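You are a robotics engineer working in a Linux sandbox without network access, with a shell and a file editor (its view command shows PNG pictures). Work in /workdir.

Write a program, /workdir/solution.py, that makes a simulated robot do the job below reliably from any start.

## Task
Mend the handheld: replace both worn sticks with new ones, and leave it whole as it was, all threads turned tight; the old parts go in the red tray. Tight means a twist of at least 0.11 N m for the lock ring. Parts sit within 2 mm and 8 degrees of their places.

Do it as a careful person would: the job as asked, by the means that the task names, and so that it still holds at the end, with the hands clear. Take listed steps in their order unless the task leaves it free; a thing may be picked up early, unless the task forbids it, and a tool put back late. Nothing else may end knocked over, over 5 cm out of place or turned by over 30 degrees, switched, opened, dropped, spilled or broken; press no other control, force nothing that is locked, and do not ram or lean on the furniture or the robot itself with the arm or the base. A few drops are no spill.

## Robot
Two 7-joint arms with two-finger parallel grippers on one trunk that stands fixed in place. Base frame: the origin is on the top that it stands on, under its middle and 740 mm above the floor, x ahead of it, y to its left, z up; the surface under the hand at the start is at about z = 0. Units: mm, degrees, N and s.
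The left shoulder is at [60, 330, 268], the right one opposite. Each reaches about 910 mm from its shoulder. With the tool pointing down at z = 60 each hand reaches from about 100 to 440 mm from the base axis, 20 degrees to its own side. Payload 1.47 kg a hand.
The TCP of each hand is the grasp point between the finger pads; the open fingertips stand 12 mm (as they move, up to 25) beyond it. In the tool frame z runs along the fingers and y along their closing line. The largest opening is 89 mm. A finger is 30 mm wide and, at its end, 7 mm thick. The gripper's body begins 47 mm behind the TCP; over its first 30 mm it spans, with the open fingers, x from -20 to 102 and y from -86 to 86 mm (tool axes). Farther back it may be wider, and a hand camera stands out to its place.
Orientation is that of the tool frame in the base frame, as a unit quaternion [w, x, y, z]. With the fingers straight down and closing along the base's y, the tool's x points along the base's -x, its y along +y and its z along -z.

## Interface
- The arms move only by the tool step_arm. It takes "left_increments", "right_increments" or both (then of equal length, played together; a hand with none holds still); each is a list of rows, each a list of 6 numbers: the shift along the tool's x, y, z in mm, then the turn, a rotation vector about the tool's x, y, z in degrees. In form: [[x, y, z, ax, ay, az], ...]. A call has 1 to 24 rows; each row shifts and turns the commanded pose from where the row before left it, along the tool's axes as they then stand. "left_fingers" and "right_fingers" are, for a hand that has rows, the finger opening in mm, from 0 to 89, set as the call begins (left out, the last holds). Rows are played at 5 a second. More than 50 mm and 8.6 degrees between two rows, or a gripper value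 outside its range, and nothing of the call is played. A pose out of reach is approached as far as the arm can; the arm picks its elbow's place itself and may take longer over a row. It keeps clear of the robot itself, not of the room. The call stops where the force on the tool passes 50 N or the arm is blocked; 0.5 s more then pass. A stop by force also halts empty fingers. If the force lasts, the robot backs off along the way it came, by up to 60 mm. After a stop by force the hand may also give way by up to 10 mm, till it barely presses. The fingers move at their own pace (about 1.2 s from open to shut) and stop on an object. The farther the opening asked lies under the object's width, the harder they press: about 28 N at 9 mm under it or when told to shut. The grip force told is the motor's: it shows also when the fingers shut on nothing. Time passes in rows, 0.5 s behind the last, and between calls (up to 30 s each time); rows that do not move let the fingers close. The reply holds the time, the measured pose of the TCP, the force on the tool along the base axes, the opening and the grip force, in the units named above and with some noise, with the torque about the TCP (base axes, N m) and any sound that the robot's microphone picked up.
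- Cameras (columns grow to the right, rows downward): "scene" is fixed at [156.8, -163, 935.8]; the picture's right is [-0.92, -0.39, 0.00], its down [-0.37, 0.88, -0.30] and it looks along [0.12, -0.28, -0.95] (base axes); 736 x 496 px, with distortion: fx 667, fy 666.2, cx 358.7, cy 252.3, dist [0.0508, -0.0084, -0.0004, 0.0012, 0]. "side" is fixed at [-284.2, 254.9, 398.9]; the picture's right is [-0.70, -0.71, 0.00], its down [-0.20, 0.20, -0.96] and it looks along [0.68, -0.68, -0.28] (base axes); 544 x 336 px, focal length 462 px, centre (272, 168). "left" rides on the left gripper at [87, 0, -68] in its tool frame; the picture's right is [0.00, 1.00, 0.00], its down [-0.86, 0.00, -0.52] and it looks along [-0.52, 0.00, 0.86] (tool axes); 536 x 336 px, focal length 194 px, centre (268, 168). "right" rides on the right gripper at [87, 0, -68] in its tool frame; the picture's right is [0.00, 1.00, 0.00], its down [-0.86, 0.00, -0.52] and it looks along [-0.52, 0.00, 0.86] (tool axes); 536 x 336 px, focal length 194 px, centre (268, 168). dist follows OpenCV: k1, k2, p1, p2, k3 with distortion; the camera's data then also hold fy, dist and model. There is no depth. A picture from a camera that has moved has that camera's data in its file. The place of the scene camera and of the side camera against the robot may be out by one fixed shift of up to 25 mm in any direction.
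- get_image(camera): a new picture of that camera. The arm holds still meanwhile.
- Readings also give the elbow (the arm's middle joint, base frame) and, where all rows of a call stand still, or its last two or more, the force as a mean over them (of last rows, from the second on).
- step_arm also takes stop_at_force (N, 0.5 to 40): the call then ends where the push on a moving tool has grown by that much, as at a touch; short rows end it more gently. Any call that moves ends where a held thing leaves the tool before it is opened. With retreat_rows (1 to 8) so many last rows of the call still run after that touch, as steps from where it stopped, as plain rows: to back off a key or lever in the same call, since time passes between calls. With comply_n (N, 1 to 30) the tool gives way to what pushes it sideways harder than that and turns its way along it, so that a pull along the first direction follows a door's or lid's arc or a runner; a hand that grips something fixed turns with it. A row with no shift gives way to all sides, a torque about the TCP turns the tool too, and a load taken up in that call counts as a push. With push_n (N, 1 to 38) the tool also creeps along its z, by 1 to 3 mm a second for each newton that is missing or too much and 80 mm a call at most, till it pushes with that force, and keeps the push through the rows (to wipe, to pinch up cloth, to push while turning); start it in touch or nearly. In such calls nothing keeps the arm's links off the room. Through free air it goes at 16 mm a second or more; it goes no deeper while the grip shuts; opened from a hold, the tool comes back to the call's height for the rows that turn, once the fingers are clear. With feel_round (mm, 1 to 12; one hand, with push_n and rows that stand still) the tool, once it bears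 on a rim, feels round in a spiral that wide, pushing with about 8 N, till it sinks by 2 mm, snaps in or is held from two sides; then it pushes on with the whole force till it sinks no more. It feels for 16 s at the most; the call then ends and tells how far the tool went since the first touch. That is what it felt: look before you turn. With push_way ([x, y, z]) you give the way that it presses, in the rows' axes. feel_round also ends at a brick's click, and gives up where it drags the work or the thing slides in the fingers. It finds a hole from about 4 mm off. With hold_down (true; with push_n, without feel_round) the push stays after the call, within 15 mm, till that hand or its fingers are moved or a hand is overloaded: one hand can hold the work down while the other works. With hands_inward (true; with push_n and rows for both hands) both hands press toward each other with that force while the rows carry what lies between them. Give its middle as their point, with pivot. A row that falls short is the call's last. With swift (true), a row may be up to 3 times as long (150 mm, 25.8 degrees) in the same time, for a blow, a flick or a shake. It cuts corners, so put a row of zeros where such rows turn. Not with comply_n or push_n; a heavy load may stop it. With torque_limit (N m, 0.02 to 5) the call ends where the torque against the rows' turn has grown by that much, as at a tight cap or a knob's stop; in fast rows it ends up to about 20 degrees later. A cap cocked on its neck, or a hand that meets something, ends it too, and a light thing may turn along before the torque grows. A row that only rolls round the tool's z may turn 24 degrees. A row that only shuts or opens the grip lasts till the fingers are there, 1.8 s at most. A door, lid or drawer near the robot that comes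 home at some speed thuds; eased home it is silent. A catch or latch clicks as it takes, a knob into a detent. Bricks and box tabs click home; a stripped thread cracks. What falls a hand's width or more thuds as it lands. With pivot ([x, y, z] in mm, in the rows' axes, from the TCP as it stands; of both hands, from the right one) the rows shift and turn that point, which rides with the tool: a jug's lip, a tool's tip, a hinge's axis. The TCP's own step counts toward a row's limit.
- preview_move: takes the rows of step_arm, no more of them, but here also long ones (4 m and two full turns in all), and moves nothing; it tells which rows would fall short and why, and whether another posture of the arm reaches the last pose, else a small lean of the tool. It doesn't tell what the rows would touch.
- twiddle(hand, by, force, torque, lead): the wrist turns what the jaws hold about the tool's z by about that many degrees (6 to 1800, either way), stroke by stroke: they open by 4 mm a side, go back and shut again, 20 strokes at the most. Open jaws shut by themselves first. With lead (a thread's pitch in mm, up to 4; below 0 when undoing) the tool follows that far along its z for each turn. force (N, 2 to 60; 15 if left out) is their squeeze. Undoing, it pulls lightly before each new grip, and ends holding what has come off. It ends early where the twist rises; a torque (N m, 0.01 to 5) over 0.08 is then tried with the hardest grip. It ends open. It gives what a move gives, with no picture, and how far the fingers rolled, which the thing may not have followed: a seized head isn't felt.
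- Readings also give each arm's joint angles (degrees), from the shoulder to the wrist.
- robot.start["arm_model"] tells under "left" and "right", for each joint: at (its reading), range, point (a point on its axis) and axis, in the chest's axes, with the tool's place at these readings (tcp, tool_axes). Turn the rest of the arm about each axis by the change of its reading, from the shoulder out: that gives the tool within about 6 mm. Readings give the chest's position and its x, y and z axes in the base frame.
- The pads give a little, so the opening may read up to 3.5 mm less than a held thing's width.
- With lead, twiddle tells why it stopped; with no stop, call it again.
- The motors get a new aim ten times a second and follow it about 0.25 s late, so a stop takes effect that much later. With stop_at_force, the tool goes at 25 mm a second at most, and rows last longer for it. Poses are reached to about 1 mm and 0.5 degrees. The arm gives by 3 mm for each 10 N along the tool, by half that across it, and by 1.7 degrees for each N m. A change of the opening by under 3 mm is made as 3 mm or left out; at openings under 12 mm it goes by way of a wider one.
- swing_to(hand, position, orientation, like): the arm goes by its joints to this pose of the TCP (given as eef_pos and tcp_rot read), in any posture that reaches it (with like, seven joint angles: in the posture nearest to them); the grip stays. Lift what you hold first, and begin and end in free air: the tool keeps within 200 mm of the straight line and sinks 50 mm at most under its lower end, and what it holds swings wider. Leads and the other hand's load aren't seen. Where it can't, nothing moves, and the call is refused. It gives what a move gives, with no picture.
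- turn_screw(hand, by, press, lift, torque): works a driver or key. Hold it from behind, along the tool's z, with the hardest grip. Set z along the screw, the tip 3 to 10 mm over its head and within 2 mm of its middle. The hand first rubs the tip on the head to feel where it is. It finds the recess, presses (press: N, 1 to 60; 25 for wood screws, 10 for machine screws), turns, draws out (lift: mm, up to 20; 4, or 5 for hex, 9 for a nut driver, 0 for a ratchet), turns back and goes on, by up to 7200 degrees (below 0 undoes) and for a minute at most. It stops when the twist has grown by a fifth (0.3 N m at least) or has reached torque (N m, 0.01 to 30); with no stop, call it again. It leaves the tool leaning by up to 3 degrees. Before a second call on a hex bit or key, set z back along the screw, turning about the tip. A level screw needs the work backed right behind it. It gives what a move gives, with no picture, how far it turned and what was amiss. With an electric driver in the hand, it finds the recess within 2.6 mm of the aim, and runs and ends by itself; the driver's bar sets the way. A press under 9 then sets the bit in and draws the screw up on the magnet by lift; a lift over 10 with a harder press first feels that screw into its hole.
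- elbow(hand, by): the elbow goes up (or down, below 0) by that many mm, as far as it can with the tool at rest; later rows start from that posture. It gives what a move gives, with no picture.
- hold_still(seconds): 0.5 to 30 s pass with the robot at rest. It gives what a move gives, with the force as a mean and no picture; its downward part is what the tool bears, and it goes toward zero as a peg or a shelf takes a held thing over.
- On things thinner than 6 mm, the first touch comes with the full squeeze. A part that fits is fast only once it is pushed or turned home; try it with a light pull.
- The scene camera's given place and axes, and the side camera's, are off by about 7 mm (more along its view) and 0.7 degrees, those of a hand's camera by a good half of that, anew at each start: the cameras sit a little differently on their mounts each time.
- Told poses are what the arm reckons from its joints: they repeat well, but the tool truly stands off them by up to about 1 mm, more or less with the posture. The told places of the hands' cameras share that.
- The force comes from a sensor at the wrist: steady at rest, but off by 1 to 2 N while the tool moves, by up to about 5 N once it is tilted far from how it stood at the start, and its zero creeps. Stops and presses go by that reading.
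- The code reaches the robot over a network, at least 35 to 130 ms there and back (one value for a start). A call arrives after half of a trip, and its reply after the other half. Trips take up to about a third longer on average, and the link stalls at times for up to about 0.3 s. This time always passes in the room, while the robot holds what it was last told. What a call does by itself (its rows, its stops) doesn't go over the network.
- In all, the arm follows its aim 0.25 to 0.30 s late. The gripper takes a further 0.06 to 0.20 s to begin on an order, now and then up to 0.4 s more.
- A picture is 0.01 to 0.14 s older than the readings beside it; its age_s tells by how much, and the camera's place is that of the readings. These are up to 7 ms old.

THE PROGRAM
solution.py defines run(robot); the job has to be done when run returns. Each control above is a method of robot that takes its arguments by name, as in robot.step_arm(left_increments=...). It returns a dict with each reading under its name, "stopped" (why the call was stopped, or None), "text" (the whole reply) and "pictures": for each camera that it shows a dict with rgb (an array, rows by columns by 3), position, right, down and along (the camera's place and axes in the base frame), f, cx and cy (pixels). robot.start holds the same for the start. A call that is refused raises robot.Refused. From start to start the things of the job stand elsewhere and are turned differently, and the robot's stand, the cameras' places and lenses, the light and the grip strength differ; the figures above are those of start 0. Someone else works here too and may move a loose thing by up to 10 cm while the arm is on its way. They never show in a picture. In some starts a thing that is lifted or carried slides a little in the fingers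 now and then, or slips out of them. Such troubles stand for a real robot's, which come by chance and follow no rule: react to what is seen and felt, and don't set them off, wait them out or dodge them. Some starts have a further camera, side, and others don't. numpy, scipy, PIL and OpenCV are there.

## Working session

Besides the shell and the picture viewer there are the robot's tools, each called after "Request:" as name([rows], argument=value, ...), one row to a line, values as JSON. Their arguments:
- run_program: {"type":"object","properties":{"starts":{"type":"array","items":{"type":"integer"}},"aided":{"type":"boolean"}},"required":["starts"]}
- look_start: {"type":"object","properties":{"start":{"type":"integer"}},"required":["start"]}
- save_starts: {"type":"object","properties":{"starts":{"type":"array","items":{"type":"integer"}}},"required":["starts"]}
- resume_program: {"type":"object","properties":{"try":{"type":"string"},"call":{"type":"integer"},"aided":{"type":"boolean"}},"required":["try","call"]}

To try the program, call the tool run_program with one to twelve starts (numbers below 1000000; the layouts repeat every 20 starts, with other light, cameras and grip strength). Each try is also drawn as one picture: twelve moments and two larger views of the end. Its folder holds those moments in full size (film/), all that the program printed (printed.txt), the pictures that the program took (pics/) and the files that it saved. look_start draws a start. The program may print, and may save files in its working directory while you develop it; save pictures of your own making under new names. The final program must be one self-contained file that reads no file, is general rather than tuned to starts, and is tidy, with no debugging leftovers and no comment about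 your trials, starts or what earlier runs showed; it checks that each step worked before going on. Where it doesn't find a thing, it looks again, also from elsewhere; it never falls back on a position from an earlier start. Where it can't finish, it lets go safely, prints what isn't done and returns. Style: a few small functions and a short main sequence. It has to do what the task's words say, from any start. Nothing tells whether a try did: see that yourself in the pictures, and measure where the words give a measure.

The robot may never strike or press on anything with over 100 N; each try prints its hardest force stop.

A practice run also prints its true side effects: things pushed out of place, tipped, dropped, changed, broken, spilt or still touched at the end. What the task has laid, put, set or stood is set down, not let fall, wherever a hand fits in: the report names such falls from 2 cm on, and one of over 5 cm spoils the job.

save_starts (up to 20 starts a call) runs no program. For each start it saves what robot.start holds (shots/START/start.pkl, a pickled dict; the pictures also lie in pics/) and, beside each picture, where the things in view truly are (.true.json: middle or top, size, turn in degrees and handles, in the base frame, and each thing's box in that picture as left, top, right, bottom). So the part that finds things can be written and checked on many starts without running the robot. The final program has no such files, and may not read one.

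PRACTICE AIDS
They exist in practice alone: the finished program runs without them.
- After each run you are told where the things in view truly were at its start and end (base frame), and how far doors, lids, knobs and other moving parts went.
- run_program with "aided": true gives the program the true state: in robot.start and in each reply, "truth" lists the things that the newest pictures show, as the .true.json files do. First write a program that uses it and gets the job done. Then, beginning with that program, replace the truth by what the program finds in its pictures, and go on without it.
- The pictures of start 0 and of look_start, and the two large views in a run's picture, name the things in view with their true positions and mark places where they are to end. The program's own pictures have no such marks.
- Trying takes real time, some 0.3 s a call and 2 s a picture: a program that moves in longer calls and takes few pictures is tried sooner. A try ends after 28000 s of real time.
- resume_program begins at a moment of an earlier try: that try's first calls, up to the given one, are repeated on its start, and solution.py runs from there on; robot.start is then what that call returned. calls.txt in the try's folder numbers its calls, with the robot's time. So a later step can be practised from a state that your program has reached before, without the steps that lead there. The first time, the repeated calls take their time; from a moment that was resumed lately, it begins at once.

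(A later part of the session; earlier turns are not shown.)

Request:
run_program(starts=[412,413,414,415,416,417,418,419])

```text
start 412: the program ran to its end; ended at 506 s after 333 calls; force stops 0; side effects: none; picture: runs/057_start412/film.png
truly, at the start (base frame, mm): new stick middle [348.0, -74.0, 22.0], turned -85.0 degrees; new stick middle [353.0, -127.0, 22.0], turned -85.0 degrees; lock ring middle [242.0, -121.0, 33.0], turned -90.0 degrees; lock ring middle [242.0, -289.0, 33.0], turned -90.0 degrees; worn stick middle [240.0, -121.0, 32.0], turned -90.0 degrees; worn stick middle [240.0, -289.0, 32.0], turned -90.0 degrees; red tray top [378.0, -336.0, 4.0], turned -109.0 degrees; red tray middle [378.0, -336.0, 9.0], turned -109.0 degrees; handheld middle [230.0, -205.0, 20.0], turned -90.0 degrees; green tray middle [353.0, -100.0, 6.0], turned -85.0 degrees; leaflet middle [559.0, -251.0, 133.0], turned -92.0 degrees; blue plug middle [320.0, 46.0, 6.0], turned -180.0 degrees; red plug middle [277.0, 46.0, 6.0], turned -180.0 degrees; drift logger middle [438.0, 152.0, 33.0], turned -90.0 degrees; yellow plug middle [234.0, 46.0, 6.0], turned -180.0 degrees; green plug middle [191.0, 46.0, 6.0], turned -180.0 degrees
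truly, at the end (base frame, mm): new stick middle [240.0, -121.0, 32.0], turned -90.0 degrees; new stick middle [239.0, -289.0, 32.0], turned -90.0 degrees; lock ring middle [243.0, -121.0, 33.0], turned -61.0 degrees; lock ring middle [241.0, -289.0, 33.0], turned -60.0 degrees; worn stick middle [366.0, -361.0, 22.0], turned -155.0 degrees; worn stick middle [383.0, -314.0, 22.0], turned -119.0 degrees; red tray top [378.0, -336.0, 4.0], turned -109.0 degrees; handheld middle [230.0, -205.0, 20.0], turned -90.0 degrees; red tray middle [378.0, -336.0, 9.0], turned -109.0 degrees; green tray middle [354.0, -102.0, 6.0], turned -85.0 degrees; leaflet middle [559.0, -251.0, 133.0], turned -92.0 degrees; stick jig middle [438.0, 318.0, 45.0], turned -90.0 degrees; drift logger middle [438.0, 152.0, 33.0], turned -90.0 degrees; yellow plug middle [234.0, 46.0, 6.0], turned -180.0 degrees; wiring chart middle [586.0, 235.0, 133.0], turned -90.0 degrees; red plug middle [277.0, 46.0, 6.0], turned -180.0 degrees
Both sticks are replaced and both lock rings are tight.

start 413: the program ran to its end; ended at 502 s after 341 calls; force stops 0; side effects: none; picture: runs/057_start413/film.png
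truly, at the start (base frame, mm): new stick middle [305.0, -76.0, 22.0], turned -93.0 degrees; new stick middle [302.0, -130.0, 22.0], turned -93.0 degrees; lock ring middle [192.0, -121.0, 33.0], turned -90.0 degrees; lock ring middle [192.0, -289.0, 33.0], turned -90.0 degrees; worn stick middle [190.0, -121.0, 32.0], turned -90.0 degrees; worn stick middle [190.0, -289.0, 32.0], turned -90.0 degrees; red tray top [289.0, -251.0, 4.0], turned -80.0 degrees; leaflet middle [475.0, -247.0, 133.0], turned -86.0 degrees; green tray middle [305.0, -103.0, 6.0], turned -93.0 degrees; red tray middle [289.0, -251.0, 9.0], turned -80.0 degrees; drift logger middle [388.0, 152.0, 33.0], turned -90.0 degrees; blue plug middle [270.0, 45.0, 6.0], turned -180.0 degrees; wiring chart middle [536.0, 235.0, 133.0], turned -90.0 degrees; red plug middle [227.0, 45.0, 6.0], turned -180.0 degrees; handheld middle [180.0, -205.0, 20.0], turned -90.0 degrees; yellow plug middle [184.0, 45.0, 6.0], turned -180.0 degrees
truly, at the end (base frame, mm): new stick middle [191.0, -120.0, 32.0], turned -90.0 degrees; new stick middle [189.0, -289.0, 32.0], turned -90.0 degrees; lock ring middle [193.0, -121.0, 33.0], turned -37.0 degrees; lock ring middle [191.0, -289.0, 33.0], turned -81.0 degrees; worn stick middle [290.0, -277.0, 22.0], turned -144.0 degrees; worn stick middle [282.0, -229.0, 22.0], turned -103.0 degrees; red tray top [289.0, -251.0, 4.0], turned -80.0 degrees; handheld middle [180.0, -205.0, 20.0], turned -90.0 degrees; red tray middle [289.0, -251.0, 9.0], turned -80.0 degrees; green tray middle [305.0, -103.0, 6.0], turned -93.0 degrees; leaflet middle [475.0, -247.0, 133.0], turned -86.0 degrees; stick jig middle [388.0, 318.0, 45.0], turned -90.0 degrees; wiring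 chart middle [536.0, 235.0, 133.0], turned -90.0 degrees; drift logger middle [388.0, 152.0, 33.0], turned -90.0 degrees; yellow plug middle [184.0, 45.0, 6.0], turned -180.0 degrees; red plug middle [227.0, 45.0, 6.0], turned -180.0 degrees
Both sticks are replaced and both lock rings are tight.

start 414: the program ran to its end; ended at 514 s after 331 calls; force stops 0; side effects: none; picture: runs/057_start414/film.png
truly, at the start (base frame, mm): new stick middle [383.0, -72.0, 22.0], turned -71.0 degrees; new stick middle [400.0, -124.0, 22.0], turned -71.0 degrees; lock ring middle [242.0, -121.0, 33.0], turned -90.0 degrees; lock ring middle [242.0, -289.0, 33.0], turned -90.0 degrees; worn stick middle [240.0, -121.0, 32.0], turned -90.0 degrees; worn stick middle [240.0, -289.0, 32.0], turned -90.0 degrees; red tray top [368.0, -250.0, 4.0], turned 52.0 degrees; red tray middle [368.0, -250.0, 9.0], turned 52.0 degrees; leaflet middle [571.0, -264.0, 133.0], turned -92.0 degrees; handheld middle [230.0, -205.0, 20.0], turned -90.0 degrees; green tray middle [393.0, -97.0, 6.0], turned -71.0 degrees; drift logger middle [438.0, 152.0, 33.0], turned -90.0 degrees; blue plug middle [320.0, 46.0, 6.0], turned -180.0 degrees; wiring chart middle [586.0, 235.0, 133.0], turned -90.0 degrees; red plug middle [277.0, 46.0, 6.0], turned -180.0 degrees; yellow plug middle [234.0, 46.0, 6.0], turned -180.0 degrees
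truly, at the end (base frame, mm): new stick middle [241.0, -121.0, 32.0], turned -90.0 degrees; new stick middle [240.0, -288.0, 32.0], turned -89.0 degrees; lock ring middle [243.0, -121.0, 33.0], turned -63.0 degrees; lock ring middle [241.0, -289.0, 33.0], turned -51.0 degrees; worn stick middle [349.0, -272.0, 22.0], turned -139.0 degrees; worn stick middle [381.0, -232.0, 22.0], turned -103.0 degrees; red tray top [368.0, -250.0, 4.0], turned 52.0 degrees; handheld middle [230.0, -204.0, 20.0], turned -90.0 degrees; red tray middle [368.0, -250.0, 9.0], turned 52.0 degrees; green tray middle [393.0, -97.0, 6.0], turned -71.0 degrees; leaflet middle [571.0, -264.0, 133.0], turned -92.0 degrees; stick jig middle [438.0, 318.0, 45.0], turned -90.0 degrees; drift logger middle [438.0, 152.0, 33.0], turned -90.0 degrees; yellow plug middle [234.0, 46.0, 6.0], turned -180.0 degrees; wiring chart middle [586.0, 235.0, 133.0], turned -90.0 degrees; red plug middle [277.0, 46.0, 6.0], turned -180.0 degrees
Both sticks are replaced and both lock rings are tight.

start 415: the program ran to its end; ended at 500 s after 341 calls; force stops 0; side effects: none; picture: runs/057_start415/film.png
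truly, at the start (base frame, mm): new stick middle [341.0, -77.0, 22.0], turned -83.0 degrees; new stick middle [348.0, -131.0, 22.0], turned -83.0 degrees; lock ring middle [242.0, -121.0, 33.0], turned -90.0 degrees; lock ring middle [242.0, -289.0, 33.0], turned -90.0 degrees; worn stick middle [240.0, -121.0, 32.0], turned -90.0 degrees; worn stick middle [240.0, -289.0, 32.0], turned -90.0 degrees; red tray top [357.0, -260.0, 4.0], turned -90.0 degrees; leaflet middle [514.0, -226.0, 133.0], turned -88.0 degrees; drift logger middle [438.0, 152.0, 33.0], turned -90.0 degrees; green tray middle [346.0, -104.0, 6.0], turned -83.0 degrees; blue plug middle [320.0, 46.0, 6.0], turned -180.0 degrees; handheld middle [230.0, -205.0, 20.0], turned -90.0 degrees; red tray middle [357.0, -260.0, 9.0], turned -90.0 degrees; red plug middle [277.0, 46.0, 6.0], turned -180.0 degrees; wiring chart middle [586.0, 235.0, 133.0], turned -90.0 degrees; yellow plug middle [234.0, 46.0, 6.0], turned -180.0 degrees
truly, at the end (base frame, mm): new stick middle [240.0, -121.0, 32.0], turned -91.0 degrees; new stick middle [239.0, -289.0, 32.0], turned -91.0 degrees; lock ring middle [243.0, -121.0, 33.0], turned -60.0 degrees; lock ring middle [241.0, -289.0, 33.0], turned -59.0 degrees; worn stick middle [354.0, -286.0, 22.0], turned -141.0 degrees; worn stick middle [355.0, -237.0, 22.0], turned -104.0 degrees; red tray top [357.0, -260.0, 4.0], turned -90.0 degrees; handheld middle [230.0, -205.0, 20.0], turned -90.0 degrees; red tray middle [357.0, -260.0, 9.0], turned -90.0 degrees; green tray middle [347.0, -104.0, 6.0], turned -83.0 degrees; leaflet middle [514.0, -226.0, 133.0], turned -88.0 degrees; stick jig middle [438.0, 318.0, 45.0], turned -90.0 degrees; drift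 logger middle [438.0, 152.0, 33.0], turned -90.0 degrees; yellow plug middle [234.0, 46.0, 6.0], turned -180.0 degrees; wiring chart middle [586.0, 235.0, 133.0], turned -90.0 degrees; red plug middle [277.0, 46.0, 6.0], turned -180.0 degrees
Both sticks are replaced and both lock rings are tight.

start 416: the program ran to its end; ended at 515 s after 334 calls; force stops 0; side effects: none; picture: runs/057_start416/film.png
truly, at the start (base frame, mm): new stick middle [407.0, -118.0, 22.0], turned -98.0 degrees; new stick middle [399.0, -172.0, 22.0], turned -98.0 degrees; lock ring middle [292.0, -171.0, 33.0], turned -90.0 degrees; lock ring middle [292.0, -339.0, 33.0], turned -90.0 degrees; worn stick middle [290.0, -171.0, 32.0], turned -90.0 degrees; worn stick middle [290.0, -339.0, 32.0], turned -90.0 degrees; red tray top [396.0, -337.0, 4.0], turned -94.0 degrees; drift logger middle [488.0, 102.0, 33.0], turned -90.0 degrees; handheld middle [280.0, -255.0, 20.0], turned -90.0 degrees; blue plug middle [370.0, -5.0, 6.0], turned -180.0 degrees; red tray middle [396.0, -337.0, 9.0], turned -94.0 degrees; red plug middle [327.0, -5.0, 6.0], turned -180.0 degrees; wiring chart middle [636.0, 185.0, 133.0], turned -90.0 degrees; green tray middle [405.0, -145.0, 6.0], turned -98.0 degrees; leaflet middle [571.0, -261.0, 133.0], turned -87.0 degrees; yellow plug middle [284.0, -5.0, 6.0], turned -180.0 degrees
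truly, at the end (base frame, mm): new stick middle [291.0, -171.0, 32.0], turned -89.0 degrees; new stick middle [289.0, -340.0, 32.0], turned -91.0 degrees; lock ring middle [293.0, -172.0, 33.0], turned -57.0 degrees; lock ring middle [291.0, -340.0, 33.0], turned -63.0 degrees; worn stick middle [389.0, -364.0, 22.0], turned -140.0 degrees; worn stick middle [395.0, -313.0, 22.0], turned -104.0 degrees; red tray top [396.0, -337.0, 4.0], turned -94.0 degrees; handheld middle [280.0, -255.0, 20.0], turned -90.0 degrees; red tray middle [396.0, -337.0, 9.0], turned -94.0 degrees; green tray middle [405.0, -145.0, 6.0], turned -98.0 degrees; leaflet middle [571.0, -261.0, 133.0], turned -87.0 degrees; stick jig middle [488.0, 268.0, 45.0], turned -90.0 degrees; yellow plug middle [284.0, -5.0, 6.0], turned -180.0 degrees; red plug middle [327.0, -5.0, 6.0], turned -180.0 degrees; green plug middle [241.0, -5.0, 6.0], turned -180.0 degrees; blue plug middle [370.0, -5.0, 6.0], turned -180.0 degrees
Both sticks are replaced and both lock rings are tight.

start 417: the program ran to its end; ended at 480 s after 333 calls; force stops 0; side effects: none; picture: runs/057_start417/film.png
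truly, at the start (base frame, mm): new stick middle [360.0, -78.0, 22.0], turned -97.0 degrees; new stick middle [353.0, -131.0, 22.0], turned -97.0 degrees; lock ring middle [242.0, -121.0, 33.0], turned -90.0 degrees; lock ring middle [242.0, -289.0, 33.0], turned -90.0 degrees; worn stick middle [240.0, -121.0, 32.0], turned -90.0 degrees; worn stick middle [240.0, -289.0, 32.0], turned -90.0 degrees; red tray top [363.0, -280.0, 4.0], turned -86.0 degrees; red tray middle [363.0, -280.0, 9.0], turned -86.0 degrees; handheld middle [230.0, -205.0, 20.0], turned -90.0 degrees; leaflet middle [537.0, -216.0, 133.0], turned -94.0 degrees; green tray middle [358.0, -105.0, 6.0], turned -97.0 degrees; blue plug middle [320.0, 46.0, 6.0], turned -180.0 degrees; red plug middle [277.0, 46.0, 6.0], turned -180.0 degrees; drift logger middle [438.0, 152.0, 33.0], turned -90.0 degrees; yellow plug middle [234.0, 46.0, 6.0], turned -180.0 degrees; green plug middle [191.0, 46.0, 6.0], turned -180.0 degrees
truly, at the end (base frame, mm): new stick middle [240.0, -120.0, 32.0], turned -91.0 degrees; new stick middle [239.0, -289.0, 32.0], turned -90.0 degrees; lock ring middle [243.0, -121.0, 33.0], turned -61.0 degrees; lock ring middle [241.0, -289.0, 33.0], turned -59.0 degrees; worn stick middle [361.0, -306.0, 22.0], turned -145.0 degrees; worn stick middle [359.0, -257.0, 22.0], turned -108.0 degrees; red tray top [363.0, -280.0, 4.0], turned -86.0 degrees; handheld middle [230.0, -204.0, 20.0], turned -90.0 degrees; red tray middle [363.0, -280.0, 9.0], turned -86.0 degrees; green tray middle [358.0, -105.0, 6.0], turned -97.0 degrees; leaflet middle [537.0, -216.0, 133.0], turned -94.0 degrees; stick jig middle [438.0, 318.0, 45.0], turned -90.0 degrees; drift logger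 middle [438.0, 152.0, 33.0], turned -90.0 degrees; yellow plug middle [234.0, 46.0, 6.0], turned -180.0 degrees; red plug middle [277.0, 46.0, 6.0], turned -180.0 degrees; wiring chart middle [586.0, 235.0, 133.0], turned -90.0 degrees
Both sticks are replaced and both lock rings are tight.

start 418: the program ran to its end; ended at 498 s after 337 calls; force stops 0; side effects: none; picture: runs/057_start418/film.png
truly, at the start (base frame, mm): new stick middle [360.0, -188.0, 22.0], turned -99.0 degrees; new stick middle [352.0, -242.0, 22.0], turned -99.0 degrees; lock ring middle [242.0, -171.0, 33.0], turned -90.0 degrees; lock ring middle [242.0, -339.0, 33.0], turned -90.0 degrees; worn stick middle [240.0, -171.0, 32.0], turned -90.0 degrees; worn stick middle [240.0, -339.0, 32.0], turned -90.0 degrees; red tray top [354.0, -376.0, 4.0], turned 81.0 degrees; leaflet middle [523.0, -255.0, 133.0], turned -91.0 degrees; drift logger middle [438.0, 102.0, 33.0], turned -90.0 degrees; blue plug middle [320.0, -4.0, 6.0], turned -180.0 degrees; green tray middle [358.0, -215.0, 6.0], turned -99.0 degrees; red plug middle [277.0, -4.0, 6.0], turned -180.0 degrees; red tray middle [354.0, -376.0, 9.0], turned 81.0 degrees; wiring chart middle [586.0, 185.0, 133.0], turned -90.0 degrees; yellow plug middle [234.0, -4.0, 6.0], turned -180.0 degrees; handheld middle [230.0, -255.0, 20.0], turned -90.0 degrees
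truly, at the end (base frame, mm): new stick middle [241.0, -171.0, 32.0], turned -87.0 degrees; new stick middle [240.0, -339.0, 32.0], turned -90.0 degrees; lock ring middle [243.0, -171.0, 33.0], turned -35.0 degrees; lock ring middle [242.0, -339.0, 33.0], turned -64.0 degrees; worn stick middle [347.0, -402.0, 22.0], turned -155.0 degrees; worn stick middle [357.0, -354.0, 22.0], turned -111.0 degrees; red tray top [354.0, -376.0, 4.0], turned 81.0 degrees; handheld middle [230.0, -255.0, 20.0], turned -90.0 degrees; red tray middle [354.0, -376.0, 9.0], turned 81.0 degrees; green tray middle [358.0, -215.0, 6.0], turned -99.0 degrees; leaflet middle [523.0, -255.0, 133.0], turned -91.0 degrees; stick jig middle [438.0, 268.0, 45.0], turned -90.0 degrees; yellow plug middle [234.0, -4.0, 6.0], turned -180.0 degrees; red plug middle [277.0, -4.0, 6.0], turned -180.0 degrees; green plug middle [191.0, -4.0, 6.0], turned -180.0 degrees; blue plug middle [320.0, -4.0, 6.0], turned -180.0 degrees
Both sticks are replaced and both lock rings are tight.

start 419: the program ran to its end; ended at 524 s after 335 calls; force stops 0; side effects: none; picture: runs/057_start419/film.png
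truly, at the start (base frame, mm): new stick middle [373.0, -160.0, 22.0], turned -97.0 degrees; new stick middle [367.0, -214.0, 22.0], turned -97.0 degrees; lock ring middle [242.0, -171.0, 33.0], turned -90.0 degrees; lock ring middle [242.0, -339.0, 33.0], turned -90.0 degrees; worn stick middle [240.0, -171.0, 32.0], turned -90.0 degrees; worn stick middle [240.0, -339.0, 32.0], turned -90.0 degrees; red tray top [351.0, -372.0, 4.0], turned 94.0 degrees; blue plug middle [320.0, -4.0, 6.0], turned -180.0 degrees; drift logger middle [438.0, 102.0, 33.0], turned -90.0 degrees; red plug middle [277.0, -4.0, 6.0], turned -180.0 degrees; green tray middle [372.0, -187.0, 6.0], turned -97.0 degrees; yellow plug middle [234.0, -4.0, 6.0], turned -180.0 degrees; green plug middle [191.0, -4.0, 6.0], turned -180.0 degrees; red tray middle [351.0, -372.0, 9.0], turned 94.0 degrees; leaflet middle [527.0, -318.0, 133.0], turned -90.0 degrees; wiring chart middle [586.0, 185.0, 133.0], turned -90.0 degrees
truly, at the end (base frame, mm): new stick middle [241.0, -171.0, 32.0], turned -90.0 degrees; new stick middle [239.0, -339.0, 32.0], turned -89.0 degrees; lock ring middle [243.0, -171.0, 33.0], turned -57.0 degrees; lock ring middle [241.0, -339.0, 33.0], turned -63.0 degrees; worn stick middle [349.0, -397.0, 22.0], turned -154.0 degrees; worn stick middle [346.0, -348.0, 22.0], turned -110.0 degrees; red tray top [351.0, -372.0, 4.0], turned 94.0 degrees; handheld middle [230.0, -255.0, 20.0], turned -90.0 degrees; red tray middle [351.0, -372.0, 9.0], turned 94.0 degrees; green tray middle [372.0, -187.0, 6.0], turned -97.0 degrees; leaflet middle [527.0, -318.0, 133.0], turned -90.0 degrees; stick jig middle [438.0, 268.0, 45.0], turned -90.0 degrees; yellow plug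 middle [234.0, -4.0, 6.0], turned -180.0 degrees; red plug middle [277.0, -4.0, 6.0], turned -180.0 degrees; green plug middle [191.0, -4.0, 6.0], turned -180.0 degrees; blue plug middle [320.0, -4.0, 6.0], turned -180.0 degrees
Both sticks are replaced and both lock rings are tight.
```

View /workdir/runs/057_start418/film.png

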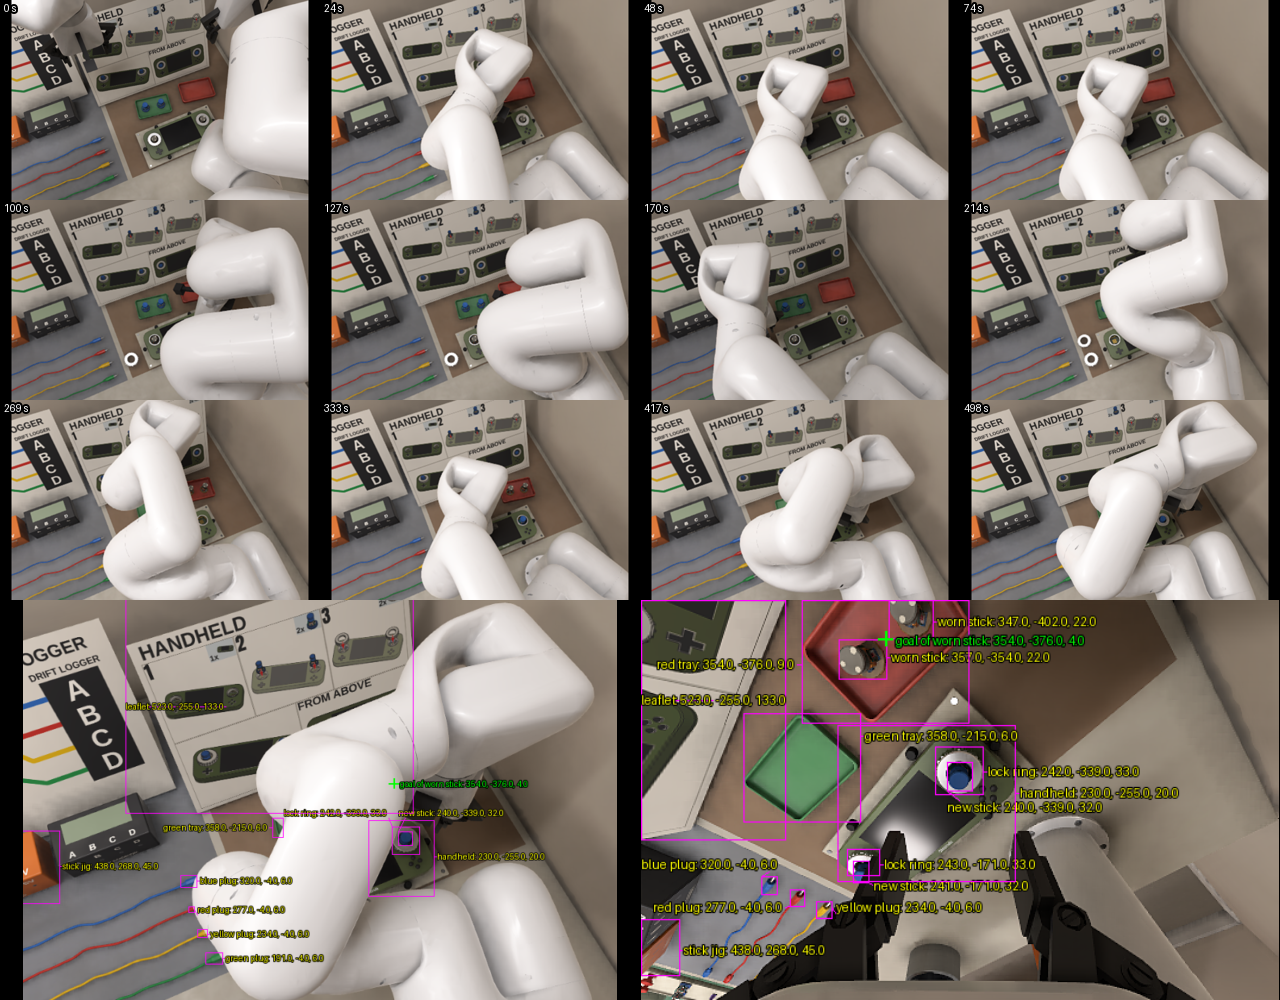

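```bash
cd /workdir && for d in runs/056_* runs/057_*; do echo "$d: $(tr '\n' '|' < $d/printed.txt)"; done; grep -n "#" solution.py | head -60; grep -n "TIGHT" solution.py; cmp solution.py dev/main.py && echo same
```

```text
runs/056_start400: Both sticks are replaced and both lock rings are tight.|
runs/056_start401: Both sticks are replaced and both lock rings are tight.|
runs/056_start402: Both sticks are replaced and both lock rings are tight.|
runs/056_start403: Both sticks are replaced and both lock rings are tight.|
runs/056_start404: Both sticks are replaced and both lock rings are tight.|
runs/056_start405: Both sticks are replaced and both lock rings are tight.|
runs/056_start406: Both sticks are replaced and both lock rings are tight.|
runs/056_start407: Both sticks are replaced and both lock rings are tight.|
runs/056_start408: Both sticks are replaced and both lock rings are tight.|
runs/056_start409: Both sticks are replaced and both lock rings are tight.|
runs/056_start410: Both sticks are replaced and both lock rings are tight.|
runs/056_start411: Both sticks are replaced and both lock rings are tight.|
runs/057_start412: Both sticks are replaced and both lock rings are tight.|
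runs/057_start413: Both sticks are replaced and both lock rings are tight.|
runs/057_start414: Both sticks are replaced and both lock rings are tight.|
runs/057_start415: Both sticks are replaced and both lock rings are tight.|
runs/057_start416: Both sticks are replaced and both lock rings are tight.|
runs/057_start417: Both sticks are replaced and both lock rings are tight.|
runs/057_start418: Both sticks are replaced and both lock rings are tight.|
runs/057_start419: Both sticks are replaced and both lock rings are tight.|
15:NEAREST = 131  # to the shoulder's axis, for the hand
19:LOOKOUTS = ((70, 20, -175), (20, 110, -110), (20, -60, -90), (50, 0, 0))  # x, y from the work, yaw
25:COLLAR_TOP, RING_TIGHT, RING_PARKED = 32, 38, 11  # heights of top faces
27:CAP_OFFSET = np.array([-0.5, 1.3])  # from the stick's axis, with its flat toward +x
29:RING_LOOSE, RING_GRIP = 52, 30  # openings between strokes and during them
30:TIGHT = 0.22  # N m, twice what is asked
37:# ---------------------------------------------------------------- geometry
71:# ---------------------------------------------------------------- seeing
89:# edges: (radius, sign of the shade's step outward); least: lowest score that counts as seen;
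90:# widths: what the grip may read when it holds the part; depth: height of the TCP over the top
91:# face when gripped; carry: its height when carrying
191:# ---------------------------------------------------------------- the hand
220:        rows[:, :3] = np.diff(rows[:, :3].cumsum(0).round(1), axis=0, prepend=0)  # shifts count in tenths
280:# ---------------------------------------------------------------- getting the arms into place
366:# ---------------------------------------------------------------- finding things
558:# ---------------------------------------------------------------- handling parts
639:    if loose:  # at the thread's very start it jams, unless it is turned in first
641:    for stroke in range(8 * loose, 18):  # the short first stroke makes the thread end within a stroke
682:# ---------------------------------------------------------------- the steps of the job
750:        else:  # its flat may face anywhere after a fall
25:COLLAR_TOP, RING_TIGHT, RING_PARKED = 32, 38, 11  # heights of top faces
30:TIGHT = 0.22  # N m, twice what is asked
448:        found = [place for _, place in circles([view], RING, np.r_[middle, RING_TIGHT], 240)]
479:        for place in sightings(view, bench, RING, (RING_PARKED, 25, RING_TIGHT, 55))[:4]:
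635:    first, loose = outward(ring) - 45, ring[2] > RING_TIGHT + 1.7
636:    reach_round(hand, RING, np.r_[ring[:2], RING_TIGHT], [first + 60 * loose])
648:        hand.roll(hand.yaw - first, 22.5, hand.place[2] - RING_TIGHT - RING.depth, fingers=RING_LOOSE)
657:        hand.go(socket, RING_TIGHT + 18)
662:            while hand.twist < TIGHT and before - hand.yaw < 60:
664:            if hand.twist >= TIGHT:
693:        elif apart(ring, bench.sockets).min() < 6 and ring[2] < RING_TIGHT + 9:
695:            if ring[2] < RING_TIGHT + 1.7:
761:    bench.rings[side] = np.r_[socket, RING_TIGHT]
769:    if total < 540 or ring[2] > RING_TIGHT + 2:
same
```

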